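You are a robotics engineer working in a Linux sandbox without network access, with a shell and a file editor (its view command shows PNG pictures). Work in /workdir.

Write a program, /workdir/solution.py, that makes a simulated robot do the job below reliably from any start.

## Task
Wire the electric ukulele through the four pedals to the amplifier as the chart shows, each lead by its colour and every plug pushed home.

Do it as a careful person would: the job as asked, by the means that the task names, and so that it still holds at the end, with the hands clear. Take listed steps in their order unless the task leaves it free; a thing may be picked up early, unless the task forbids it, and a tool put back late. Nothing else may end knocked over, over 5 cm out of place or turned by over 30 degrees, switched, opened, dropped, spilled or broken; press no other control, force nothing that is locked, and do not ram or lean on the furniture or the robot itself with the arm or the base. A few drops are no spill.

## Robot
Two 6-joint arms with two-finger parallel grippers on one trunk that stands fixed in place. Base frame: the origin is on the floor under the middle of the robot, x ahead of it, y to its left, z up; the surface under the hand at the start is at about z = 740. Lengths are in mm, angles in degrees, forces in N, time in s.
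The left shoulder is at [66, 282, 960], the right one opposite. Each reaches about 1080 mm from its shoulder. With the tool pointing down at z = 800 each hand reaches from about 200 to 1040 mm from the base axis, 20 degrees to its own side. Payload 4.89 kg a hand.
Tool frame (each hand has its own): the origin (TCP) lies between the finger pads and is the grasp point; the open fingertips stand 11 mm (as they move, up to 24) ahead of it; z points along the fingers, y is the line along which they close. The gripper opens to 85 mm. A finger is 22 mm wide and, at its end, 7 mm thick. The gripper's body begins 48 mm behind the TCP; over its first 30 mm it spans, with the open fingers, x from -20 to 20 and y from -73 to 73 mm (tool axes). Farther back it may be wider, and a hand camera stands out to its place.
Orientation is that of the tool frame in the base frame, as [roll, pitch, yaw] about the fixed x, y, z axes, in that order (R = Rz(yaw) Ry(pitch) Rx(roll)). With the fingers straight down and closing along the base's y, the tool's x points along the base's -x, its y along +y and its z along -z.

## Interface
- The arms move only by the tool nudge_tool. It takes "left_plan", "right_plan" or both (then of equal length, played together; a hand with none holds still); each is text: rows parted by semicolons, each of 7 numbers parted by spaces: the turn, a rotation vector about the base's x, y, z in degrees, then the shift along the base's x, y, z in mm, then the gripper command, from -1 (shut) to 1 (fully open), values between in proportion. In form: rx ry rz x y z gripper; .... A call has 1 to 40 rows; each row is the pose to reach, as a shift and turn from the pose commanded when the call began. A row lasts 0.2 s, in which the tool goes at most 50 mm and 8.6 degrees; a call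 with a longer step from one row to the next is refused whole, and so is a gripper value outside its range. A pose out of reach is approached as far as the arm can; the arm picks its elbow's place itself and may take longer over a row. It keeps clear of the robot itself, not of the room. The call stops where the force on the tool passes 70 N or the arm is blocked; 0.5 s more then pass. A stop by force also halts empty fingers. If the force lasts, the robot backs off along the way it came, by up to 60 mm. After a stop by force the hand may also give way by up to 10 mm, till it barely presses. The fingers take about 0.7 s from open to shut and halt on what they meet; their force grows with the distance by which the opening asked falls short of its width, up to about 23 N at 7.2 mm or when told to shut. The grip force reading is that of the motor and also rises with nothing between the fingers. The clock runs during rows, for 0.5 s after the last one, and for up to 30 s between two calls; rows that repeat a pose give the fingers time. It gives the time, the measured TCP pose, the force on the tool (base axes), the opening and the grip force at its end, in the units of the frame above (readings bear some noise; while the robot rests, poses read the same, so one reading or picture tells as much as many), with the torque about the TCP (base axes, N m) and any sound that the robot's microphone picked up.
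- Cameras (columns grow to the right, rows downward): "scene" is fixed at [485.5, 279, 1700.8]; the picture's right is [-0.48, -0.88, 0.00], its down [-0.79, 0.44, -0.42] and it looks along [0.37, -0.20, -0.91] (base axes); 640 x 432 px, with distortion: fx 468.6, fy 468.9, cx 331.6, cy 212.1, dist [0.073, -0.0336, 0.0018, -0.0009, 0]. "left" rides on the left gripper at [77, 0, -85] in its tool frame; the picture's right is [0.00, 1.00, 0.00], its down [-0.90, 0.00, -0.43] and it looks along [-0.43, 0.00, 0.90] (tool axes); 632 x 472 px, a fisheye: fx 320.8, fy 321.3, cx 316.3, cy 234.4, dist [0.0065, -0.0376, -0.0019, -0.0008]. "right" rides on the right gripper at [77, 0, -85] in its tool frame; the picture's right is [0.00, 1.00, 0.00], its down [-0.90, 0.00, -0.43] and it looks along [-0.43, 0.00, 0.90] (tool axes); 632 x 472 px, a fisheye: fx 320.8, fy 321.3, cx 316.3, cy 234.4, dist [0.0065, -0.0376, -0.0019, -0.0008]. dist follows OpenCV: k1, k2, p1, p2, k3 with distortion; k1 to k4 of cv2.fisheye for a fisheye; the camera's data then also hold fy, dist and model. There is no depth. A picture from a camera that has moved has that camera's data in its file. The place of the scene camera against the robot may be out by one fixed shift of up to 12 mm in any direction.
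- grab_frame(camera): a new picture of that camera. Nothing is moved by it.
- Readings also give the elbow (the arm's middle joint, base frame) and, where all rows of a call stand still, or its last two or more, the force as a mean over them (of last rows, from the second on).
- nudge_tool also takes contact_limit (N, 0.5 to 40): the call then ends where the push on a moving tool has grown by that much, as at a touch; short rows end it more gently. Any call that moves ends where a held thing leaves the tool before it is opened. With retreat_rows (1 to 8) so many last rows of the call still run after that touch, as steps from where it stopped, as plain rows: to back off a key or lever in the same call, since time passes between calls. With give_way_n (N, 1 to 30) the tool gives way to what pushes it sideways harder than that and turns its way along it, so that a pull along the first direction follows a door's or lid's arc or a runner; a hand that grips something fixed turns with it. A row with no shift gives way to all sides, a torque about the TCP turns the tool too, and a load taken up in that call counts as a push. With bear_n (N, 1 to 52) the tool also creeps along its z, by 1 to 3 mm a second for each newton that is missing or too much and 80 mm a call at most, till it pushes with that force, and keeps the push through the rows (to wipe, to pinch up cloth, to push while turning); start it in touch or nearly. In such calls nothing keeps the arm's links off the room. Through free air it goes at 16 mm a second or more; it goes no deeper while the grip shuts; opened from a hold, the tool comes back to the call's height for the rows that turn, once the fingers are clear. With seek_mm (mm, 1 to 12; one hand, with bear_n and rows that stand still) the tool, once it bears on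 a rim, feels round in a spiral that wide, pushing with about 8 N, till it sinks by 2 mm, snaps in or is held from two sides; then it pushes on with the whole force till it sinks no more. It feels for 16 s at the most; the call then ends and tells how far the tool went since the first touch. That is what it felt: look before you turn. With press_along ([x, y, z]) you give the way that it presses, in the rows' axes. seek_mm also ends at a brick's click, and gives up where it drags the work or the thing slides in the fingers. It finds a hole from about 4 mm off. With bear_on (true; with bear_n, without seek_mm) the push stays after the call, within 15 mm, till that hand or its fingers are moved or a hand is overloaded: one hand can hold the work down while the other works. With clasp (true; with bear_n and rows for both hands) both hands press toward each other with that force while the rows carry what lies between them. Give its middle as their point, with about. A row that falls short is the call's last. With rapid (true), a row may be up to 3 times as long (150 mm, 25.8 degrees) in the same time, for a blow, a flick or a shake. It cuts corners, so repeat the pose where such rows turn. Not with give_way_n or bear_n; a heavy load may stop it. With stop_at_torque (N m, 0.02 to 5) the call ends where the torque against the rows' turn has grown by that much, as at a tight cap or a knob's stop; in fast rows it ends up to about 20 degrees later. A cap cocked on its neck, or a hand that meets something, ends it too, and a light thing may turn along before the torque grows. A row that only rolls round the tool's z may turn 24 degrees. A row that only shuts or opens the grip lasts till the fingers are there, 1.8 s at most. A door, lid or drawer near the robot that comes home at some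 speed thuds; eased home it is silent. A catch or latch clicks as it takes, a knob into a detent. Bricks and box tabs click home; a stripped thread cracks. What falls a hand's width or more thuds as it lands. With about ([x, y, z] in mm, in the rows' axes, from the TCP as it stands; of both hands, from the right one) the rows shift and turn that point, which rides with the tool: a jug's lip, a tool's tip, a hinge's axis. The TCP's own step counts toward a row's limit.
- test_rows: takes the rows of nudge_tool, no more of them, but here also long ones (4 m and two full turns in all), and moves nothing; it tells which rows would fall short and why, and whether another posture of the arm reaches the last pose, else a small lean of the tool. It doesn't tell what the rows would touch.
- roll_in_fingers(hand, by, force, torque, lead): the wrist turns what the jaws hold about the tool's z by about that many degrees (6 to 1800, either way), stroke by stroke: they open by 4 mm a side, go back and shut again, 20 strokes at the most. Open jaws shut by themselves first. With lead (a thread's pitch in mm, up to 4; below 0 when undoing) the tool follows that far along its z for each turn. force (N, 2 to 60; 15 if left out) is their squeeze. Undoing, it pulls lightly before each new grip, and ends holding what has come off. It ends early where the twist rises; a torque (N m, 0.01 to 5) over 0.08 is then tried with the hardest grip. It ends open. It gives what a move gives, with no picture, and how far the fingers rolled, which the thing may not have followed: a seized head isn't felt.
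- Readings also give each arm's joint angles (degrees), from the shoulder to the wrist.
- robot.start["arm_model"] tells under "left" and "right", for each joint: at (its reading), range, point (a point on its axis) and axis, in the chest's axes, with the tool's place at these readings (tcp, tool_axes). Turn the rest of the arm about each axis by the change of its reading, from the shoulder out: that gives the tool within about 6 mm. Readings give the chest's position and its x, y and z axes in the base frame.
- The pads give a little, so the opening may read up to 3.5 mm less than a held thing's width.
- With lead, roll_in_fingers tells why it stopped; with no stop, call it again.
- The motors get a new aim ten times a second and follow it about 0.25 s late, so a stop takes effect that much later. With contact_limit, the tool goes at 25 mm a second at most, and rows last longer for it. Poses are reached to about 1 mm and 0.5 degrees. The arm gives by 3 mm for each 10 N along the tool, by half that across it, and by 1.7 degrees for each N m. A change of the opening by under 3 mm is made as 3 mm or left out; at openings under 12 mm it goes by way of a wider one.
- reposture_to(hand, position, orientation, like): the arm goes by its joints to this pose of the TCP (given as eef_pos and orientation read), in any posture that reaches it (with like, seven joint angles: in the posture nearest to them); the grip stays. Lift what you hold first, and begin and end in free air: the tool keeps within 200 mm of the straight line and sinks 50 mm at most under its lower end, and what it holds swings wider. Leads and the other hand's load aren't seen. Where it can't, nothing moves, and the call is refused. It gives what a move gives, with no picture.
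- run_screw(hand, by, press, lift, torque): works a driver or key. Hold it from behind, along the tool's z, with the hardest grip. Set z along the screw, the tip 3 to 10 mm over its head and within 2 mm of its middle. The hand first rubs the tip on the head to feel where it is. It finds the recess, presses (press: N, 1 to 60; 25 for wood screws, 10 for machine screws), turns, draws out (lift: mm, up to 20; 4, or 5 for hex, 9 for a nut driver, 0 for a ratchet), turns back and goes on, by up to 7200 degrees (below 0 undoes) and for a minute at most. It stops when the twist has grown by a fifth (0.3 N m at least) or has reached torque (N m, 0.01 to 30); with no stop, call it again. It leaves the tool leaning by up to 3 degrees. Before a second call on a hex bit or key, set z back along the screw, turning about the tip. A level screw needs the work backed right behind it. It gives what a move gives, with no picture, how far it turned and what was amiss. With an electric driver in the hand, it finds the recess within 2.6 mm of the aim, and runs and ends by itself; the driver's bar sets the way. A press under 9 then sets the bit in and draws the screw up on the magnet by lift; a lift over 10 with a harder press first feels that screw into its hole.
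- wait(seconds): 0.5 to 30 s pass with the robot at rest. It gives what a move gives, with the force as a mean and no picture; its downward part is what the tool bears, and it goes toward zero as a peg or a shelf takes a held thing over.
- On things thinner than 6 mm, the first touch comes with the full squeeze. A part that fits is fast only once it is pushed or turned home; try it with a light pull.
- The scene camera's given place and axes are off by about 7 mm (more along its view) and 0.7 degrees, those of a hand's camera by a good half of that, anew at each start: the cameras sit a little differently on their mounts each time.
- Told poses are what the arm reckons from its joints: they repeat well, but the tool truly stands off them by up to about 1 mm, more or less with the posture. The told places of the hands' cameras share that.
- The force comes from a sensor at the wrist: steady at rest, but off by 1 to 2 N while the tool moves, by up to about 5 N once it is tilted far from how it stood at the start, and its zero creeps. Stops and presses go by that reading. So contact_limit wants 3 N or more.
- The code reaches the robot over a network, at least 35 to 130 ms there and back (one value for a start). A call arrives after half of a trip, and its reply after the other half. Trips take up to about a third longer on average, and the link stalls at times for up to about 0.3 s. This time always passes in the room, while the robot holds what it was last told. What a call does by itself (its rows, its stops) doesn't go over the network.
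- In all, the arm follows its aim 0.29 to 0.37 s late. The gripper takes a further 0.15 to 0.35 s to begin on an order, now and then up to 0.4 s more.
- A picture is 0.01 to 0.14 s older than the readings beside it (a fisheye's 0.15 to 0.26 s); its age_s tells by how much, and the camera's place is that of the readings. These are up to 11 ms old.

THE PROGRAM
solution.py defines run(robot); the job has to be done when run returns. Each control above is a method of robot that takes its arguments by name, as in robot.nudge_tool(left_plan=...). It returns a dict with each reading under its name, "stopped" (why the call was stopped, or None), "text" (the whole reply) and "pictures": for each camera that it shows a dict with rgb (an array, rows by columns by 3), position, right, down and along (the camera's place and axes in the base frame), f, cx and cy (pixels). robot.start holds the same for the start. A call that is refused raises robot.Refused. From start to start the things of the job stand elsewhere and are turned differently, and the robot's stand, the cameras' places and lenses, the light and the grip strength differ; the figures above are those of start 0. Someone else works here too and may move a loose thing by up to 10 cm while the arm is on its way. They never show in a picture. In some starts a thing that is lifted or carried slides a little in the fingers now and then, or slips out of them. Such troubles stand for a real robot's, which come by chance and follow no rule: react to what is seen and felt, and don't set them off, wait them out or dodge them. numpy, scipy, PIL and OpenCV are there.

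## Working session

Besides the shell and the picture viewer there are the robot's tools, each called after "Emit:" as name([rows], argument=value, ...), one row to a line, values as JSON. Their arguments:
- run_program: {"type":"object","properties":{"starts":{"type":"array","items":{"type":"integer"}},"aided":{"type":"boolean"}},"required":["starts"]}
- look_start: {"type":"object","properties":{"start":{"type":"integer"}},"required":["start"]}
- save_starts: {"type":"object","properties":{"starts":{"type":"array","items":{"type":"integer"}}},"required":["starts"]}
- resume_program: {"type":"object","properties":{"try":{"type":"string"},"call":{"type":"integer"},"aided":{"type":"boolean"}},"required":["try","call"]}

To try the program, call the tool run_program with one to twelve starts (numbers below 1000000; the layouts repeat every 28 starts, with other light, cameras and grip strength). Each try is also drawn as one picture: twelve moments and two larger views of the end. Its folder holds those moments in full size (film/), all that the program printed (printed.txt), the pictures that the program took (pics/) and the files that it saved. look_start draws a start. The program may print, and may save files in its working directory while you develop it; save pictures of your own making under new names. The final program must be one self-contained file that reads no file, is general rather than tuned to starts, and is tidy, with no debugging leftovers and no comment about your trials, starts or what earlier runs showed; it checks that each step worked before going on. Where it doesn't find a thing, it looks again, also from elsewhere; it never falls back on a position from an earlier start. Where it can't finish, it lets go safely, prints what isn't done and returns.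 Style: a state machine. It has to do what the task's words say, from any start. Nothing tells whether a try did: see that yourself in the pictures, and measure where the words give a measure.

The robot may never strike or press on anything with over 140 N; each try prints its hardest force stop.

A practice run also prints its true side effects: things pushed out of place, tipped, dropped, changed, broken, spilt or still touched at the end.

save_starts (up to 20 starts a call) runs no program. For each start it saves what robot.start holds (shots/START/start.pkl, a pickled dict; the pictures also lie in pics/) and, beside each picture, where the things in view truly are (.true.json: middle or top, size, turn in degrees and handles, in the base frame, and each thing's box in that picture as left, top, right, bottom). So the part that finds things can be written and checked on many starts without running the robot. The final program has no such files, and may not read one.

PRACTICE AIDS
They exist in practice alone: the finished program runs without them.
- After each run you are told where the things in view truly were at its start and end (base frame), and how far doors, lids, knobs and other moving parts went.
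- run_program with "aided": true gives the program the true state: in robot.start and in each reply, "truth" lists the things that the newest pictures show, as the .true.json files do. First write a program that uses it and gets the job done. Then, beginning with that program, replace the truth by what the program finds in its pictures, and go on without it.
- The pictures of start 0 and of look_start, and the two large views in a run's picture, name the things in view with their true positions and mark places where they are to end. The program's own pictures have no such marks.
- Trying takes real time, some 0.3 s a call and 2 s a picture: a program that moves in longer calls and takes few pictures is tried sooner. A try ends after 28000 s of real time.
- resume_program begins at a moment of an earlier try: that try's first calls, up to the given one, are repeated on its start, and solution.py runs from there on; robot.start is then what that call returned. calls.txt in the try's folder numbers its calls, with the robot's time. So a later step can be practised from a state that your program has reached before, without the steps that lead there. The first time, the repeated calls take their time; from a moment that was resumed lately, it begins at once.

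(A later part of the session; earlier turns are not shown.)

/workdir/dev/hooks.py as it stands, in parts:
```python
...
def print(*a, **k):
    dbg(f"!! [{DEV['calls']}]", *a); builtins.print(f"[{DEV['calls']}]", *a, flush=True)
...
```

```bash
cd /workdir && grep -n "dbg" src/60_job.py | tail -4; grep -h -i "stand\|INSPECT" runs/06[1-6]*/log.txt | tail -30 | cut -c1-200; ls runs | tail -30 | tr '\n' ' '; cat dev/py; ls dev
```

```text
554:                dbg('FIRMED', self.depth(hand, socket).round(1), rig.force(hand))
580:            dbg('PRESSED', np.round(before, 1), depth.round(1), rig.snaps > snaps, rig.force(hand))
611:        dbg('marks', [((mark - socket.point).round(1), round(score, 2)) for mark, score in marks])
645:        dbg('PULLED', stopped, self.rig.opening(hand), self.rig.force(hand))
stand_out yellow -1.0 0.99 False
stand_out yellow -1.5 0.75 False
stand_out green -1.0 0.95 False
stand_out green 1.5 0.9 False
stand_out blue -1.0 0.95 False
stand_out blue -1.5 0.93 False
stand_out white -1.0 1.02 False
stand_out white -2.0 1.06 False
[533] t=1665 real=132 inspect green
stand_out red -2.5 0.77 False
stand_out red -1.5 1.03 False
stand_out yellow -1.0 1.0 False
stand_out yellow -1.5 0.75 False
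stand_out green -1.0 0.95 False
stand_out green 1.5 0.91 False
stand_out blue -1.0 0.95 False
stand_out blue -1.5 0.93 False
stand_out white -1.0 1.03 False
stand_out white -2.0 1.06 False
[574] t=1756 real=272 inspect green
stand_out red -3.0 0.76 False
stand_out red -1.5 1.03 False
stand_out yellow -1.0 1.0 False
stand_out yellow -1.5 0.69 False
stand_out green -1.0 0.95 False
stand_out green 0.0 0.76 False
stand_out blue -1.0 0.95 False
stand_out blue -1.5 0.93 False
stand_out white -0.5 1.03 False
stand_out white -1.5 1.06 False
062_start2311 062_start2346 063_start2179 064_start533 064_start539 064_start545 064_start548 064_start560 064_start563 064_start566 064_start569 064_start572 064_start576 064_start579 064_start586 065_start566 066_start566 067_start3039 067_start3075 067_start3080 067_start3110 067_start3140 067_start3170 067_start3200 067_start3230 067_start3260 067_start3294 067_start3324 067_start3358 068_start3294 #!/bin/bash
cd /workdir/dev; PYTHONPATH=$PYTHONPATH:/workdir/dev exec python3 "$@"
az.py
base.py
cam.py
e.py
ed.py
fake.py
fake_dbg.py
gain.py
good_019.py
hooks.py
hov.py
hov2.py
inject2.py
inject3.py
kin.py
lydump.py
lyeval.py
lymiss.py
lyrule.py
mk.sh
mont.py
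py
reachmap.py
solution_v_final1.py
solution_v_final2.py
solution_v_final3.py
solution_v_final4.py
solution_v_final5.py
stub.py
surveys.py
sv.py
t.py
t2.py
t3.py
t48.py
t500.py
t64.py
t84.py
t84b.py
views.py
x.py
x0.py
y.py
```

```bash
cd /workdir && python3 - <<'EOF'
import glob,collections,numpy as np
by=collections.defaultdict(collections.Counter); hi=[]
for f in sorted(glob.glob('runs/*/log.txt')):
    L=[l.split() for l in open(f) if l.startswith('stand_out')]
    for i,l in enumerate(L):
        try: h,s=float(l[2]),float(l[3])
        except: continue
        if s>0.7:
            by[l[1],i%2][h]+=1
            if h>=0.5: hi.append((f.split('/')[1],i,l[1],h,s))
for k in sorted(by): print(k,sorted(by[k].items()))
print(hi)
EOF
grep -n "class PlugFit" -A75 solution.py
```

```text
('blue', 0) [(-1.5, 5), (-1.0, 17), (-0.5, 25), (0.0, 10), (0.5, 2), (1.0, 1), (2.5, 1)]
('blue', 1) [(-2.0, 2), (-1.5, 17), (-1.0, 20), (-0.5, 18), (0.0, 2), (0.5, 1)]
('green', 0) [(-4.0, 1), (-1.5, 5), (-1.0, 16), (-0.5, 26), (0.0, 8), (0.5, 4), (1.0, 2)]
('green', 1) [(-1.5, 6), (-1.0, 19), (-0.5, 25), (0.0, 8), (1.5, 2), (2.0, 2)]
('red', 0) [(-4.0, 1), (-3.0, 4), (-2.5, 8), (-2.0, 8), (-1.5, 16), (-1.0, 11), (-0.5, 6), (0.0, 1), (1.0, 1), (1.5, 1)]
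('red', 1) [(-3.5, 2), (-3.0, 1), (-2.5, 2), (-2.0, 6), (-1.5, 26), (-1.0, 18), (-0.5, 2), (0.0, 4), (0.5, 1)]
('white', 0) [(-3.5, 1), (-2.0, 5), (-1.5, 8), (-1.0, 18), (-0.5, 13), (0.0, 6), (0.5, 7), (1.5, 1), (2.0, 1)]
('white', 1) [(-2.5, 4), (-2.0, 10), (-1.5, 17), (-1.0, 11), (-0.5, 11), (0.0, 4), (0.5, 1)]
('yellow', 0) [(-2.0, 2), (-1.5, 10), (-1.0, 31), (-0.5, 12), (0.0, 6), (0.5, 1)]
('yellow', 1) [(-3.0, 2), (-2.0, 5), (-1.5, 21), (-1.0, 29), (-0.5, 4)]
[('021_start2', 6, 'blue', 2.5, 0.86), ('023_start56', 8, 'white', 0.5, 0.99), ('023_start90', 4, 'green', 0.5, 0.95), ('024_start37', 18, 'white', 0.5, 1.01), ('024_start48', 0, 'red', 1.5, 0.71), ('024_start48', 7, 'red', 0.5, 0.71), ('024_start53', 6, 'blue', 0.5, 0.9), ('027_start134', 4, 'green', 0.5, 0.8), ('039_start1', 6, 'blue', 1.0, 0.9), ('053_start530', 0, 'red', 1.0, 0.82), ('053_start530', 2, 'yellow', 0.5, 0.95), ('053_start533', 19, 'white', 0.5, 1.02), ('053_start548', 4, 'green', 1.0, 0.87), ('053_start548', 8, 'white', 0.5, 0.88), ('053_start548', 14, 'green', 1.0, 0.87), ('053_start548', 18, 'white', 0.5, 0.86), ('053_start551', 8, 'white', 0.5, 0.96), ('064_start548', 8, 'white', 0.5, 0.83), ('064_start563', 4, 'green', 0.5, 0.94), ('064_start563', 6, 'blue', 0.5, 0.94), ('064_start563', 7, 'blue', 0.5, 0.82), ('064_start563', 8, 'white', 1.5, 0.84), ('064_start563', 14, 'green', 0.5, 0.94), ('064_start563', 18, 'white', 2.0, 0.78), ('064_start566', 5, 'green', 2.0, 0.9), ('064_start566', 15, 'green', 2.0, 0.92), ('064_start569', 8, 'white', 0.5, 0.95), ('066_start566', 5, 'green', 1.5, 0.9), ('066_start566', 15, 'green', 1.5, 0.91)]
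698:class PlugFit:
699-    """Fits the outline of a plug of one colour to several pictures."""
700-
701-    def __init__(self, views, colour, shaded=True):
702-        self.views, self.layers = views, []
703-        for view in views:
704-            rgb = cv2.GaussianBlur(view.rgb, (0, 0), 0.7)
705-            paint = tint(rgb * (2 if shaded else 1), colour).astype(np.float32)
706-            self.layers.append((np.sqrt(rgb + 10), paint, ramp(rgb.max(axis=-1), 85, 40)))
707-
708-    def evidence(self, centres, axes, spread):
709-        """For each view and guessed plug: outline sharp, barrel painted, boot dark, surroundings painted too."""
710-        found = []
711-        for view, (shade, paint, boot) in zip(self.views, self.layers):
712-            ray = centres - view.eye.p
713-            across = unit(np.cross(axes, ray))
714-            basis = np.stack([axes, across, np.cross(across, axes)], -2)
715-            slant = dot(axes, unit(ray))[:, None]
716-            depth = np.where(slant > 0, OUTLINE[:, 2], OUTLINE[:, 3])
717-            edge = centres[:, None] + OUTLINE[:, :2] @ basis[:, :2] + depth[..., None] * basis[:, 2:]
718-            step = OUTLINE[:, 4:6] @ basis[:, :2] * np.maximum(spread, norm(ray) / view.focal[0])[:, None, None]
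719-            jump = norm(view.sample(shade, edge + step) - view.sample(shade, edge - step))
720-            sharp = (jump / (jump + 2.5)) @ OUTLINE[:, 6] / OUTLINE[:, 6].sum()
721-            barrel, heel, flank = (centres[:, None] + spots @ basis
722-                                   for spots in (BARREL_SPOTS, BOOT_SPOTS, FLANK_SPOTS))
723-            heel += (6 * np.minimum(slant, 0) * axes)[:, None]  # from the pin's side the barrel hides part of the boot
724-            mottled = norm(np.diff(view.sample(shade, barrel).reshape(-1, 3, 3, 3), axis=1)).mean(axis=(1, 2))
725-            found.append((sharp, view.sample(paint, barrel).mean(axis=1) * ramp(mottled, 4, 1.5),
726-                          view.sample(boot, heel).mean(axis=1), view.sample(paint, flank).mean(axis=1)))
727-        return np.array(found)
728-
729-    def score(self, centres, axes, spread):
730-        sharp, painted, dark, _ = self.evidence(centres, axes, spread).mean(axis=0)
731-        return sharp + (0.4 * painted + 0.3 * dark) * min(spread, 1)
732-
733-    def refine(self, plug, spreads, cost=lambda centres, axes: 0):
734-        """Climbs to the best fit nearby, with an ever narrower look at the outline."""
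735-        random = np.random.default_rng(0)
736-        centre, axis = plug.centre, plug.axis
737-        for spread in spreads:
738-            centres = centre + random.normal(size=(160, 3)) * spread
739-            axes = unit(axis + random.normal(size=(160, 3)) * spread / 20)
740-            best = np.argsort(cost(centres, axes) - self.score(centres, axes, spread))[:12]
741-            centre, axis = centres[best].mean(axis=0), unit(axes[best].mean(axis=0))
742-        return Plug(centre, axis)
743-
744-    def quality(self, plug):
745-        """The kinds of evidence for one plug, as means over the views."""
746-        return self.evidence(plug.centre[None], plug.axis[None], 0.8).mean(axis=0)[:, 0]
747-
748-    def candidates(self, centres, axes, cost):
749-        """Fits that start from the best of the guessed plugs, apart or opposed, each with its quality."""
750-        scores = np.concatenate([self.score(centres[i:i + 2000], axes[i:i + 2000], 2.0)
751-                                 for i in range(0, len(centres), 2000)] or [[]])
752-        fits = []
753-        while len(fits) < 12 and (scores > 0.5).any():
754-            i = scores.argmax()
755-            plug = self.refine(Plug(centres[i], axes[i]), COARSE + FINE, cost)
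756-            fits.append((plug, self.quality(plug)))
757-            scores[(norm(centres - centres[i]) < 11) & (axes @ axes[i] > 0)] = 0
758-        return sorted(fits, key=lambda fit: -fit[1] @ [1, 0.3, 0.2, 0])
759-
760-
761-def find_lying(view, colour, middle, reach, hidden):
762-    """The plugs of a colour that lie on the table within reach of a middle, the clearest first."""
763-    level = TABLE_Z + BARREL_RADIUS
764-    points = patch(np.r_[middle[:2], level], reach, 2.5)
765-    paint = cv2.blur(tint(view.sample(view.rgb, points), colour), (3, 3))
766-    lumps = paint - cv2.morphologyEx(paint, cv2.MORPH_OPEN, np.ones((15, 15)))
767-    seeds = points[(lumps > 0.3) & (lumps > 0.8 * maximum_filter(lumps, 7))]
768-    seeds = seeds[~hidden(view.eye.p, seeds)]
769-    directions = np.array([heading(angle) for angle in range(0, 360, 12)])
770-
771-    def cost(centres, axes):
772-        return (np.maximum(level - centres[:, 2], 0) + np.abs(centres[:, 2] - level) / 10) / 30 + axes[:, 2] ** 2 / 2
773-
```

Emit:
run_program(starts=[4005,4035,4065,4095,4125,4155,4185,4217,4247,4277,4309,4339], aided=false)

```text
start 4005: the program ran to its end; ended at 1201 s after 379 calls; force stops 0; side effects: none; picture: runs/069_start4005/film.png
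truly, at the start (base frame, mm): red lead middle [972.0, 21.0, 743.0]; red plug middle [854.0, 29.0, 747.0], turned -82.0 degrees; red plug middle [862.0, -20.0, 747.0], turned -82.0 degrees; yellow lead middle [982.0, 336.0, 743.0]; yellow plug middle [865.0, 327.0, 747.0], turned -73.0 degrees; yellow plug middle [879.0, 279.0, 747.0], turned -73.0 degrees; green lead middle [919.0, -108.0, 743.0]; green plug middle [806.0, -75.0, 747.0], turned -94.0 degrees; green plug middle [803.0, -125.0, 747.0], turned -94.0 degrees; blue lead middle [933.0, 235.0, 743.0]; blue plug middle [816.0, 229.0, 747.0], turned -75.0 degrees; blue plug middle [829.0, 181.0, 747.0], turned -75.0 degrees; white lead middle [930.0, 125.0, 743.0]; white plug middle [812.0, 135.0, 747.0], turned -83.0 degrees; white plug middle [819.0, 86.0, 747.0], turned -83.0 degrees; practice amplifier middle [735.0, -241.0, 795.0], turned -65.0 degrees
truly, at the end (base frame, mm): red lead middle [686.0, 383.0, 895.0]; red plug middle [705.0, 437.0, 782.0], turned 23.0 degrees; red plug middle [713.0, 333.0, 796.0], turned -125.0 degrees; yellow lead middle [676.0, 171.0, 851.0]; yellow plug middle [713.0, 277.0, 796.0], turned 63.0 degrees; yellow plug middle [713.0, 73.0, 796.0], turned -139.0 degrees; green lead middle [759.0, 102.0, 859.0]; green plug middle [713.0, 17.0, 796.0], turned 125.0 degrees; green plug middle [713.0, 203.0, 796.0], turned -23.0 degrees; blue lead middle [672.0, 46.0, 840.0]; blue plug middle [713.0, 147.0, 796.0], turned 21.0 degrees; blue plug middle [713.0, -57.0, 796.0], turned -169.0 degrees; white lead middle [696.0, -145.0, 920.0]; white plug middle [713.0, -113.0, 796.0], turned 22.0 degrees; white plug middle [750.0, -196.0, 844.0], turned -128.0 degrees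; practice amplifier middle [735.0, -241.0, 795.0], turned -65.0 degrees
All leads are wired.

start 4035: the program ran to its end; ended at 1199 s after 387 calls; force stops 0; side effects: none; picture: runs/069_start4035/film.png
truly, at the start (base frame, mm): red lead middle [974.0, 7.0, 743.0]; red plug middle [866.0, 40.0, 747.0], turned -98.0 degrees; red plug middle [858.0, -10.0, 747.0], turned -98.0 degrees; yellow lead middle [945.0, 391.0, 743.0]; yellow plug middle [831.0, 360.0, 747.0], turned -63.0 degrees; yellow plug middle [854.0, 316.0, 747.0], turned -63.0 degrees; green lead middle [977.0, -111.0, 743.0]; green plug middle [869.0, -62.0, 747.0], turned -102.0 degrees; green plug middle [859.0, -111.0, 747.0], turned -102.0 degrees; blue lead middle [937.0, 230.0, 743.0]; blue plug middle [820.0, 240.0, 747.0], turned -82.0 degrees; blue plug middle [827.0, 190.0, 747.0], turned -82.0 degrees; white lead middle [937.0, 117.0, 743.0]; white plug middle [823.0, 145.0, 747.0], turned -92.0 degrees; white plug middle [821.0, 95.0, 747.0], turned -92.0 degrees; practice amplifier middle [691.0, -247.0, 795.0], turned -86.0 degrees
truly, at the end (base frame, mm): red lead middle [677.0, 380.0, 887.0]; red plug middle [709.0, 438.0, 782.0], turned 31.0 degrees; red plug middle [713.0, 333.0, 796.0], turned -129.0 degrees; yellow lead middle [747.0, 183.0, 872.0]; yellow plug middle [713.0, 73.0, 796.0], turned -143.0 degrees; yellow plug middle [713.0, 277.0, 796.0], turned 64.0 degrees; green lead middle [689.0, 117.0, 889.0]; green plug middle [713.0, 203.0, 796.0], turned -12.0 degrees; green plug middle [713.0, 17.0, 796.0], turned 119.0 degrees; blue lead middle [671.0, 45.0, 840.0]; blue plug middle [713.0, 147.0, 796.0], turned 24.0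 degrees; blue plug middle [713.0, -57.0, 796.0], turned -168.0 degrees; white lead middle [683.0, -146.0, 918.0]; white plug middle [713.0, -113.0, 796.0], turned 19.0 degrees; white plug middle [721.0, -211.0, 844.0], turned -124.0 degrees; practice amplifier middle [691.0, -247.0, 795.0], turned -86.0 degrees
All leads are wired.

start 4065: the program ran to its end; ended at 1237 s after 396 calls; force stops 0; side effects: none; picture: runs/069_start4065/film.png
truly, at the start (base frame, mm): red lead middle [928.0, -65.0, 744.0]; red plug middle [809.0, -65.0, 747.0], turned -78.0 degrees; red plug middle [822.0, -113.0, 747.0], turned -76.0 degrees; yellow lead middle [999.0, 240.0, 743.0]; yellow plug middle [881.0, 236.0, 747.0], turned -76.0 degrees; yellow plug middle [893.0, 187.0, 747.0], turned -76.0 degrees; green lead middle [923.0, -175.0, 743.0]; green plug middle [806.0, -165.0, 747.0], turned -83.0 degrees; green plug middle [812.0, -215.0, 747.0], turned -83.0 degrees; blue lead middle [944.0, 86.0, 743.0]; blue plug middle [838.0, 138.0, 747.0], turned -103.0 degrees; blue plug middle [827.0, 89.0, 747.0], turned -103.0 degrees; white lead middle [945.0, -19.0, 744.0]; white plug middle [839.0, 36.0, 747.0], turned -105.0 degrees; white plug middle [828.0, -14.0, 747.0], turned -105.0 degrees; electric ukulele middle [905.0, 383.0, 763.0], turned 179.0 degrees
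truly, at the end (base frame, mm): red lead middle [678.0, 287.0, 896.0]; red plug middle [688.0, 336.0, 782.0], turned -53.0 degrees; red plug middle [713.0, 233.0, 796.0], turned 150.0 degrees; yellow lead middle [676.0, 71.0, 851.0]; yellow plug middle [713.0, 177.0, 796.0], turned 63.0 degrees; yellow plug middle [713.0, -27.0, 796.0], turned -139.0 degrees; green lead middle [690.0, 16.0, 890.0]; green plug middle [713.0, 103.0, 796.0], turned -14.0 degrees; green plug middle [713.0, -83.0, 796.0], turned 119.0 degrees; blue lead middle [675.0, -54.0, 838.0]; blue plug middle [713.0, 47.0, 796.0], turned 24.0 degrees; blue plug middle [713.0, -157.0, 796.0], turned -168.0 degrees; white lead middle [712.0, -259.0, 922.0]; white plug middle [713.0, -213.0, 796.0], turned 20.0 degrees; white plug middle [770.0, -318.0, 844.0], turned -119.0 degrees; practice amplifier middle [743.0, -357.0, 795.0], turned -80.0 degrees
All leads are wired.

start 4095: the program ran to its end; ended at 1190 s after 395 calls; force stops 0; side effects: none; picture: runs/069_start4095/film.png
truly, at the start (base frame, mm): red lead middle [957.0, -107.0, 743.0]; red plug middle [842.0, -79.0, 747.0], turned -91.0 degrees; red plug middle [841.0, -129.0, 747.0], turned -91.0 degrees; yellow lead middle [959.0, 286.0, 743.0]; yellow plug middle [846.0, 251.0, 747.0], turned -60.0 degrees; yellow plug middle [871.0, 207.0, 747.0], turned -60.0 degrees; green lead middle [954.0, -242.0, 743.0]; green plug middle [847.0, -193.0, 747.0], turned -102.0 degrees; green plug middle [836.0, -242.0, 747.0], turned -102.0 degrees; blue lead middle [950.0, 138.0, 743.0]; blue plug middle [833.0, 127.0, 747.0], turned -72.0 degrees; blue plug middle [848.0, 80.0, 747.0], turned -72.0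 degrees; white lead middle [945.0, -2.0, 743.0]; white plug middle [830.0, 25.0, 747.0], turned -91.0 degrees; white plug middle [830.0, -26.0, 747.0], turned -91.0 degrees; practice amplifier middle [740.0, -359.0, 795.0], turned -70.0 degrees
truly, at the end (base frame, mm): red lead middle [702.0, 296.0, 898.0]; red plug middle [725.0, 345.0, 782.0], turned -52.0 degrees; red plug middle [713.0, 233.0, 796.0], turned 157.0 degrees; yellow lead middle [676.0, 71.0, 851.0]; yellow plug middle [713.0, 177.0, 796.0], turned 62.0 degrees; yellow plug middle [713.0, -27.0, 796.0], turned -139.0 degrees; green lead middle [687.0, 17.0, 889.0]; green plug middle [713.0, 103.0, 796.0], turned -15.0 degrees; green plug middle [713.0, -83.0, 796.0], turned 122.0 degrees; blue lead middle [672.0, -54.0, 839.0]; blue plug middle [713.0, 47.0, 796.0], turned 21.0 degrees; blue plug middle [713.0, -157.0, 796.0], turned -167.0 degrees; white lead middle [722.0, -241.0, 923.0]; white plug middle [713.0, -213.0, 796.0], turned -56.0 degrees; white plug middle [759.0, -315.0, 844.0], turned 160.0 degrees; practice amplifier middle [740.0, -359.0, 795.0], turned -70.0 degrees
All leads are wired.

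start 4125: the program ran to its end; ended at 1210 s after 392 calls; force stops 0; side effects: none; picture: runs/069_start4125/film.png
truly, at the start (base frame, mm): red lead middle [962.0, -131.0, 744.0]; red plug middle [859.0, -73.0, 747.0], turned -107.0 degrees; red plug middle [844.0, -120.0, 747.0], turned -105.0 degrees; yellow lead middle [970.0, 194.0, 743.0]; yellow plug middle [864.0, 243.0, 747.0], turned -102.0 degrees; yellow plug middle [853.0, 194.0, 747.0], turned -102.0 degrees; green lead middle [946.0, -165.0, 744.0]; green plug middle [827.0, -180.0, 747.0], turned -71.0 degrees; green plug middle [847.0, -227.0, 747.0], turned -72.0 degrees; blue lead middle [972.0, 103.0, 743.0]; blue plug middle [862.0, 144.0, 747.0], turned -101.0 degrees; blue plug middle [854.0, 94.0, 747.0], turned -98.0 degrees; white lead middle [944.0, 29.0, 743.0]; white plug middle [825.0, 39.0, 747.0], turned -83.0 degrees; white plug middle [834.0, -10.0, 747.0], turned -82.0 degrees; practice amplifier middle [732.0, -354.0, 795.0], turned -75.0 degrees
truly, at the end (base frame, mm): red lead middle [706.0, 290.0, 896.0]; red plug middle [742.0, 333.0, 782.0], turned -59.0 degrees; red plug middle [713.0, 233.0, 796.0], turned 168.0 degrees; yellow lead middle [744.0, 85.0, 872.0]; yellow plug middle [713.0, -27.0, 796.0], turned -129.0 degrees; yellow plug middle [713.0, 177.0, 796.0], turned 67.0 degrees; green lead middle [690.0, 17.0, 890.0]; green plug middle [713.0, 103.0, 796.0], turned -12.0 degrees; green plug middle [713.0, -83.0, 796.0], turned 111.0 degrees; blue lead middle [675.0, -54.0, 839.0]; blue plug middle [713.0, 47.0, 796.0], turned 22.0 degrees; blue plug middle [713.0, -157.0, 796.0], turned -166.0 degrees; white lead middle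 [700.0, -256.0, 919.0]; white plug middle [713.0, -213.0, 796.0], turned 15.0 degrees; white plug middle [755.0, -313.0, 844.0], turned -114.0 degrees; practice amplifier middle [732.0, -354.0, 795.0], turned -75.0 degrees
All leads are wired.

start 4155: the program ran to its end; ended at 1250 s after 413 calls; force stops 0; side effects: none; picture: runs/069_start4155/film.png
truly, at the start (base frame, mm): red lead middle [922.0, -143.0, 743.0]; red plug middle [805.0, -123.0, 747.0], turned -87.0 degrees; red plug middle [808.0, -173.0, 747.0], turned -87.0 degrees; yellow lead middle [952.0, 192.0, 743.0]; yellow plug middle [836.0, 214.0, 747.0], turned -88.0 degrees; yellow plug middle [838.0, 164.0, 747.0], turned -88.0 degrees; green lead middle [951.0, -255.0, 743.0]; green plug middle [838.0, -219.0, 747.0], turned -96.0 degrees; green plug middle [833.0, -269.0, 747.0], turned -96.0 degrees; blue lead middle [914.0, 34.0, 743.0]; blue plug middle [818.0, 104.0, 747.0], turned -114.0 degrees; blue plug middle [799.0, 57.0, 747.0], turned -114.0 degrees; white lead middle [970.0, -69.0, 746.0]; white plug middle [855.0, -54.0, 747.0], turned 79.0 degrees; white plug middle [865.0, -102.0, 748.0], turned 114.0 degrees; practice amplifier middle [715.0, -407.0, 795.0], turned -80.0 degrees
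truly, at the end (base frame, mm): red lead middle [691.0, 244.0, 897.0]; red plug middle [709.0, 296.0, 782.0], turned -53.0 degrees; red plug middle [713.0, 183.0, 796.0], turned 156.0 degrees; yellow lead middle [745.0, 35.0, 871.0]; yellow plug middle [713.0, -77.0, 796.0], turned -128.0 degrees; yellow plug middle [713.0, 127.0, 796.0], turned 66.0 degrees; green lead middle [689.0, -33.0, 889.0]; green plug middle [713.0, 53.0, 796.0], turned -22.0 degrees; green plug middle [713.0, -133.0, 796.0], turned 117.0 degrees; blue lead middle [676.0, -105.0, 838.0]; blue plug middle [713.0, -3.0, 796.0], turned 31.0 degrees; blue plug middle [713.0, -207.0, 796.0], turned -169.0 degrees; white lead middle [700.0, -297.0, 920.0]; white plug middle [741.0, -368.0, 844.0], turned -36.0 degrees; white plug middle [713.0, -263.0, 796.0], turned 139.0 degrees; practice amplifier middle [715.0, -407.0, 795.0], turned -80.0 degrees
All leads are wired.

start 4185: the program ran to its end; ended at 1192 s after 390 calls; force stops 0; side effects: none; picture: runs/069_start4185/film.png
truly, at the start (base frame, mm): red lead middle [932.0, -52.0, 744.0]; red plug middle [816.0, -23.0, 747.0], turned -92.0 degrees; red plug middle [817.0, -72.0, 747.0], turned -90.0 degrees; yellow lead middle [962.0, 319.0, 743.0]; yellow plug middle [846.0, 303.0, 747.0], turned -70.0 degrees; yellow plug middle [863.0, 256.0, 747.0], turned -70.0 degrees; green lead middle [940.0, -113.0, 744.0]; green plug middle [824.0, -120.0, 747.0], turned -77.0 degrees; green plug middle [835.0, -170.0, 747.0], turned -73.0 degrees; blue lead middle [939.0, 195.0, 743.0]; blue plug middle [822.0, 186.0, 747.0], turned -73.0 degrees; blue plug middle [836.0, 138.0, 747.0], turned -73.0 degrees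; white lead middle [934.0, 29.0, 743.0]; white plug middle [827.0, 79.0, 747.0], turned -103.0 degrees; white plug middle [816.0, 30.0, 747.0], turned -103.0 degrees; practice amplifier middle [688.0, -313.0, 795.0], turned -97.0 degrees
truly, at the end (base frame, mm): red lead middle [665.0, 338.0, 887.0]; red plug middle [686.0, 396.0, 782.0], turned -58.0 degrees; red plug middle [713.0, 283.0, 796.0], turned 166.0 degrees; yellow lead middle [745.0, 135.0, 872.0]; yellow plug middle [713.0, 23.0, 796.0], turned -132.0 degrees; yellow plug middle [713.0, 227.0, 796.0], turned 67.0 degrees; green lead middle [690.0, 67.0, 890.0]; green plug middle [713.0, 153.0, 796.0], turned -8.0 degrees; green plug middle [713.0, -33.0, 796.0], turned 106.0 degrees; blue lead middle [672.0, -4.0, 841.0]; blue plug middle [713.0, 97.0, 796.0], turned 20.0 degrees; blue plug middle [713.0, -107.0, 796.0], turned -167.0 degrees; white lead middle [682.0, -213.0, 914.0]; white plug middle [713.0, -163.0, 796.0], turned 23.0 degrees; white plug middle [725.0, -283.0, 844.0], turned -127.0 degrees; practice amplifier middle [688.0, -313.0, 795.0], turned -97.0 degrees
All leads are wired.

start 4217: the program ran to its end; ended at 1217 s after 391 calls; force stops 0; side effects: none; picture: runs/069_start4217/film.png
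truly, at the start (base frame, mm): red lead middle [951.0, -221.0, 743.0]; red plug middle [847.0, -165.0, 747.0], turned -106.0 degrees; red plug middle [833.0, -213.0, 747.0], turned -106.0 degrees; yellow lead middle [941.0, 119.0, 743.0]; yellow plug middle [829.0, 154.0, 747.0], turned -95.0 degrees; yellow plug middle [824.0, 105.0, 747.0], turned -95.0 degrees; green lead middle [934.0, -355.0, 743.0]; green plug middle [836.0, -289.0, 747.0], turned -112.0 degrees; green plug middle [817.0, -335.0, 747.0], turned -112.0 degrees; blue lead middle [920.0, -35.0, 743.0]; blue plug middle [829.0, 39.0, 747.0], turned -117.0 degrees; blue plug middle [806.0, -6.0, 747.0], turned -117.0 degrees; white lead middle [951.0, -91.0, 745.0]; white plug middle [835.0, -67.0, 747.0], turned -94.0 degrees; white plug middle [836.0, -113.0, 747.0], turned -91.0 degrees; electric ukulele middle [908.0, 281.0, 763.0], turned 180.0 degrees
truly, at the end (base frame, mm): red lead middle [681.0, 183.0, 897.0]; red plug middle [692.0, 229.0, 782.0], turned -56.0 degrees; red plug middle [713.0, 133.0, 796.0], turned 162.0 degrees; yellow lead middle [745.0, -15.0, 871.0]; yellow plug middle [713.0, -127.0, 796.0], turned -126.0 degrees; yellow plug middle [713.0, 77.0, 796.0], turned 65.0 degrees; green lead middle [759.0, -98.0, 865.0]; green plug middle [713.0, -183.0, 796.0], turned 112.0 degrees; green plug middle [713.0, 3.0, 796.0], turned -22.0 degrees; blue lead middle [676.0, -154.0, 837.0]; blue plug middle [713.0, -53.0, 796.0], turned 25.0 degrees; blue plug middle [713.0, -257.0, 796.0], turned -167.0 degrees; white lead middle [729.0, -337.0, 924.0]; white plug middle [713.0, -313.0, 796.0], turned -72.0 degrees; white plug middle [769.0, -407.0, 844.0], turned 170.0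 degrees; practice amplifier middle [754.0, -452.0, 795.0], turned -64.0 degrees
All leads are wired.

start 4247: the program ran to its end; ended at 1196 s after 387 calls; force stops 0; side effects: none; picture: runs/069_start4247/film.png
truly, at the start (base frame, mm): red lead middle [955.0, -159.0, 743.0]; red plug middle [837.0, -162.0, 747.0], turned -77.0 degrees; red plug middle [849.0, -210.0, 747.0], turned -77.0 degrees; yellow lead middle [916.0, 114.0, 743.0]; yellow plug middle [801.0, 135.0, 747.0], turned -88.0 degrees; yellow plug middle [803.0, 85.0, 747.0], turned -88.0 degrees; green lead middle [946.0, -242.0, 743.0]; green plug middle [830.0, -263.0, 747.0], turned -68.0 degrees; green plug middle [849.0, -309.0, 747.0], turned -68.0 degrees; blue lead middle [915.0, 1.0, 743.0]; blue plug middle [800.0, 23.0, 747.0], turned -89.0 degrees; blue plug middle [801.0, -27.0, 747.0], turned -89.0 degrees; white lead middle [963.0, -66.0, 743.0]; white plug middle [845.0, -67.0, 747.0], turned -77.0 degrees; white plug middle [856.0, -116.0, 747.0], turned -77.0 degrees; practice amplifier middle [710.0, -468.0, 795.0], turned -85.0 degrees
truly, at the end (base frame, mm): red lead middle [683.0, 184.0, 898.0]; red plug middle [691.0, 231.0, 782.0], turned -57.0 degrees; red plug middle [713.0, 133.0, 796.0], turned 161.0 degrees; yellow lead middle [744.0, -15.0, 872.0]; yellow plug middle [713.0, -127.0, 796.0], turned -127.0 degrees; yellow plug middle [713.0, 77.0, 796.0], turned 66.0 degrees; green lead middle [691.0, -83.0, 891.0]; green plug middle [713.0, 3.0, 796.0], turned -13.0 degrees; green plug middle [713.0, -183.0, 796.0], turned 118.0 degrees; blue lead middle [679.0, -145.0, 848.0]; blue plug middle [713.0, -53.0, 796.0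], turned -57.0 degrees; blue plug middle [713.0, -257.0, 796.0], turned 123.0 degrees; white lead middle [707.0, -351.0, 921.0]; white plug middle [713.0, -313.0, 796.0], turned -54.0 degrees; white plug middle [740.0, -431.0, 844.0], turned 160.0 degrees; practice amplifier middle [710.0, -468.0, 795.0], turned -85.0 degrees
All leads are wired.

start 4277: the program ran to its end; ended at 1208 s after 383 calls; force stops 0; side effects: none; picture: runs/069_start4277/film.png
truly, at the start (base frame, mm): red lead middle [961.0, -69.0, 743.0]; red plug middle [843.0, -66.0, 747.0], turned -79.0 degrees; red plug middle [852.0, -115.0, 747.0], turned -79.0 degrees; yellow lead middle [969.0, 238.0, 743.0]; yellow plug middle [851.0, 247.0, 747.0], turned -82.0 degrees; yellow plug middle [859.0, 197.0, 747.0], turned -82.0 degrees; green lead middle [922.0, -222.0, 743.0]; green plug middle [813.0, -176.0, 747.0], turned -101.0 degrees; green plug middle [804.0, -225.0, 747.0], turned -101.0 degrees; blue lead middle [971.0, 82.0, 744.0]; blue plug middle [866.0, 138.0, 747.0], turned -106.0 degrees; blue plug middle [853.0, 88.0, 747.0], turned -104.0 degrees; white lead middle [926.0, 47.0, 743.0]; white plug middle [807.0, 31.0, 747.0], turned -70.0 degrees; white plug middle [828.0, -15.0, 747.0], turned -75.0 degrees; practice amplifier middle [722.0, -350.0, 795.0], turned -100.0 degrees
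truly, at the end (base frame, mm): red lead middle [665.0, 286.0, 893.0]; red plug middle [672.0, 341.0, 782.0], turned -54.0 degrees; red plug middle [713.0, 233.0, 796.0], turned 161.0 degrees; yellow lead middle [744.0, 85.0, 873.0]; yellow plug middle [713.0, -27.0, 796.0], turned -132.0 degrees; yellow plug middle [713.0, 177.0, 796.0], turned 69.0 degrees; green lead middle [685.0, 17.0, 886.0]; green plug middle [713.0, 103.0, 796.0], turned -7.0 degrees; green plug middle [713.0, -83.0, 796.0], turned 114.0 degrees; blue lead middle [675.0, -55.0, 838.0]; blue plug middle [713.0, 47.0, 796.0], turned 25.0 degrees; blue plug middle [713.0, -157.0, 796.0], turned -169.0 degrees; white lead middle [707.0, -259.0, 921.0]; white plug middle [713.0, -213.0, 796.0], turned 16.0 degrees; white plug middle [760.0, -322.0, 844.0], turned -124.0 degrees; practice amplifier middle [722.0, -350.0, 795.0], turned -100.0 degrees
All leads are wired.

start 4309: the program ran to its end; ended at 1306 s after 419 calls; force stops 0; side effects: none; picture: runs/069_start4309/film.png
truly, at the start (base frame, mm): red lead middle [916.0, -3.0, 744.0]; red plug middle [802.0, 29.0, 747.0], turned -94.0 degrees; red plug middle [800.0, -20.0, 747.0], turned -92.0 degrees; yellow lead middle [983.0, 347.0, 743.0]; yellow plug middle [867.0, 331.0, 747.0], turned -70.0 degrees; yellow plug middle [884.0, 284.0, 747.0], turned -70.0 degrees; green lead middle [965.0, -51.0, 744.0]; green plug middle [854.0, -89.0, 747.0], turned -60.0 degrees; green plug middle [880.0, -133.0, 747.0], turned -58.0 degrees; blue lead middle [929.0, 208.0, 743.0]; blue plug middle [812.0, 223.0, 747.0], turned -85.0 degrees; blue plug middle [817.0, 173.0, 747.0], turned -85.0 degrees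; white lead middle [937.0, 103.0, 743.0]; white plug middle [820.0, 123.0, 747.0], turned -87.0 degrees; white plug middle [823.0, 73.0, 747.0], turned -87.0 degrees; practice amplifier middle [709.0, -275.0, 795.0], turned -73.0 degrees
truly, at the end (base frame, mm): red lead middle [704.0, 395.0, 892.0]; red plug middle [745.0, 448.0, 782.0], turned 5.0 degrees; red plug middle [713.0, 333.0, 796.0], turned -106.0 degrees; yellow lead middle [680.0, 173.0, 844.0]; yellow plug middle [713.0, 277.0, 796.0], turned 59.0 degrees; yellow plug middle [713.0, 73.0, 796.0], turned -137.0 degrees; green lead middle [763.0, 103.0, 863.0]; green plug middle [713.0, 203.0, 796.0], turned 179.0 degrees; green plug middle [713.0, 17.0, 796.0], turned -73.0 degrees; blue lead middle [672.0, 46.0, 839.0]; blue plug middle [713.0, 147.0, 796.0], turned 20.0 degrees; blue plug middle [713.0, -57.0, 796.0], turned -167.0 degrees; white lead middle [684.0, -165.0, 913.0]; white plug middle [713.0, -113.0, 796.0], turned 24.0 degrees; white plug middle [731.0, -233.0, 844.0], turned -130.0 degrees; practice amplifier middle [709.0, -275.0, 795.0], turned -73.0 degrees
All leads are wired.

start 4339: the program ran to its end; ended at 1180 s after 391 calls; force stops 0; side effects: none; picture: runs/069_start4339/film.png
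truly, at the start (base frame, mm): red lead middle [981.0, -109.0, 743.0]; red plug middle [867.0, -70.0, 747.0], turned -102.0 degrees; red plug middle [867.0, -115.0, 747.0], turned -100.0 degrees; yellow lead middle [992.0, 255.0, 743.0]; yellow plug middle [882.0, 215.0, 747.0], turned -58.0 degrees; yellow plug middle [908.0, 173.0, 747.0], turned -58.0 degrees; green lead middle [962.0, -184.0, 743.0]; green plug middle [845.0, -171.0, 747.0], turned -86.0 degrees; green plug middle [848.0, -209.0, 747.0], turned -89.0 degrees; blue lead middle [923.0, 143.0, 743.0]; blue plug middle [804.0, 154.0, 747.0], turned -79.0 degrees; blue plug middle [814.0, 104.0, 747.0], turned -79.0 degrees; white lead middle [930.0, -2.0, 743.0]; white plug middle [817.0, 29.0, 747.0], turned -93.0 degrees; white plug middle [814.0, -21.0, 747.0], turned -93.0 degrees; practice amplifier middle [687.0, -354.0, 795.0], turned -87.0 degrees
truly, at the end (base frame, mm): red lead middle [704.0, 287.0, 900.0]; red plug middle [722.0, 325.0, 782.0], turned -53.0 degrees; red plug middle [713.0, 233.0, 796.0], turned 156.0 degrees; yellow lead middle [675.0, 70.0, 847.0]; yellow plug middle [713.0, 177.0, 796.0], turned 59.0 degrees; yellow plug middle [713.0, -27.0, 796.0], turned -137.0 degrees; green lead middle [690.0, 17.0, 890.0]; green plug middle [713.0, 103.0, 796.0], turned -25.0 degrees; green plug middle [713.0, -83.0, 796.0], turned 120.0 degrees; blue lead middle [678.0, -52.0, 838.0]; blue plug middle [713.0, 47.0, 796.0], turned 25.0 degrees; blue plug middle [713.0, -157.0, 796.0], turned -168.0 degrees; white lead middle [681.0, -251.0, 917.0]; white plug middle [713.0, -213.0, 796.0], turned 19.0 degrees; white plug middle [719.0, -319.0, 844.0], turned -124.0 degrees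; practice amplifier middle [687.0, -354.0, 795.0], turned -87.0 degrees
All leads are wired.
```

```bash
cd /workdir && md5sum solution.py dev/solution_v_final5.py runs/069_start4339/solution.py runs/067_start3039/solution.py && cat runs/06[79]_*/printed.txt | sort | uniq -c; for r in 069_start4309 069_start4155 069_start4005; do echo $r; ls runs/$r/pics/*.png | sed 's/.*\///;s/.png//' | tail -42 | tr '\n' ' '; echo; done; grep -n "open(\|import \|truth" solution.py; grep -n "#" solution.py | cut -c1-160
```

```text
7017e4cf35da197e749541af1cc3fc3c  solution.py
7017e4cf35da197e749541af1cc3fc3c  dev/solution_v_final5.py
7017e4cf35da197e749541af1cc3fc3c  runs/069_start4339/solution.py
7017e4cf35da197e749541af1cc3fc3c  runs/067_start3039/solution.py
     24 All leads are wired.
069_start4309
314_right 322_left 324_left 326_left 328_left 330_left 335_left 337_left 346_right 348_right 359_right 362_right 372_left 374_left 376_left 378_left 380_left 388_right 390_right 392_right 394_right 396_right 400_left 402_left 412_right 414_right 424_left 426_left 429_left 431_left 435_right 437_right 439_right 441_right 455_left 457_left 460_left 462_left 465_right 467_right 469_right 471_right 
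069_start4155
298_right 300_right 311_left 314_left 325_right 327_right 329_right 331_right 333_right 341_left 343_left 345_left 347_left 350_left 354_left 357_left 366_right 368_right 379_right 382_right 393_left 395_left 397_left 399_left 401_left 409_right 411_right 413_right 415_right 417_right 421_left 423_left 433_right 435_right 446_left 448_left 450_left 452_left 456_right 458_right 460_right 462_right 
069_start4005
263_right 265_right 276_left 279_left 290_right 292_right 294_right 296_right 299_right 306_left 308_left 310_left 312_left 314_left 319_left 321_left 331_right 333_right 344_right 347_right 358_left 360_left 362_left 364_left 366_left 373_right 375_right 378_right 380_right 382_right 386_left 388_left 399_right 401_right 411_left 413_left 415_left 417_left 421_right 423_right 425_right 428_right 
9:import copy
10:import itertools
11:from contextlib import suppress
12:from dataclasses import dataclass, field
14:import cv2
15:import numpy as np
16:from scipy.ndimage import maximum_filter
17:from scipy.optimize import least_squares
18:from scipy.spatial.transform import Rotation
39:# ---------------------------------------------------------------------------------------- geometry
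148:# -------------------------------------------------------------------------------------------- arms
246:# ----------------------------------------------------------------------------------------- cameras
248:SIGHT_RADIUS, FINGERS_ROW = 230, 35  # pixels from a picture's middle: to its edge, and down to the fingers
297:# ------------------------------------------------------------------------------------------ motion
299:STIFFNESS = 3.0  # N for each mm that a tool is held back
313:        self.snaps = 0  # how many have been heard
399:# ------------------------------------------------------------------------------- colours, patterns
458:# ----------------------------------------------------------------------------------------- sockets
511:# ------------------------------------------------------------------------------------------ pedals
556:# ------------------------------------------------------------------------------ ukulele, amplifier
593:# ------------------------------------------------------------------------------------------- chart
636:# ------------------------------------------------------------------------------------------- plugs
681:PLUG_BALLS = np.array([(along, CABLE_RADIUS) for along in range(-54, -20, 8)]  # along the axis, and radius
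723:            heel += (6 * np.minimum(slant, 0) * axes)[:, None]  # from the pin's side the barrel hides part of the boot
852:# ---------------------------------------------------------------------------------------- planning
855:CLEAR_Z = 1000.0  # a tool this high is clear of the wired cables
856:SNAG = 15.0  # the pull on a hand that tells of a caught cable
875:        self.caught = False  # whether a hand hangs in a cable
1013:# ----------------------------------------------------------------------------------------- the job
1015:GRASP = Plug(np.array([4.0, 0.0, 16.5]), np.array([cos(50), 0.0, sin(50)]))  # a well-held plug, tool frame
1018:PUSH_AZIMUTHS = (155.0, 210.0, 110.0)  # each new try at a socket bends the cables round it another way
1020:HOVER = 130.0  # how high over its socket a plug arrives
1021:PINCH_PARTS = ((0, BARREL_RADIUS, 4), (32, PIN_RADIUS, 8), (-42, CABLE_RADIUS, 7))  # place, radius and side play
1024:SURVEY_STANCES = ((180, 0), (250, 0), (215, 25), (180, 35), (125, 35), (110, 0))  # azimuth and lean
1034:    home: bool = False  # whether its plug was heard to snap in
1035:    refusals: int = 0  # how often it would not
1036:    proud: float = 0.0  # by how much its plug was last seen to stand out
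1037:    remedies: int = 0  # how often its plug has been seen to since
1053:    lies_at: float  # its y on the table, infinite where that is not known
1095:        self.station = None  # where a free plug hangs to be taken
1096:        self.held = dict.fromkeys(HANDS)  # each hand's plug, in its tool frame
1097:        self.ready = dict.fromkeys(HANDS, False)  # whether it is held fit to be pushed in
1105:            except Exception as setback:  # a Setback, a refused call, or a fit with nothing to work on
1125:    # -- looking
1208:    # -- deciding
1255:    # -- holding
1307:    # -- picking a lead up
1384:    # -- getting both plugs upright into the hands
1474:    # -- plugging in
1655:        self.ready[hand] = False  # it is to be handed over too, so that the cable arches upward again
1658:    # -- ending
```

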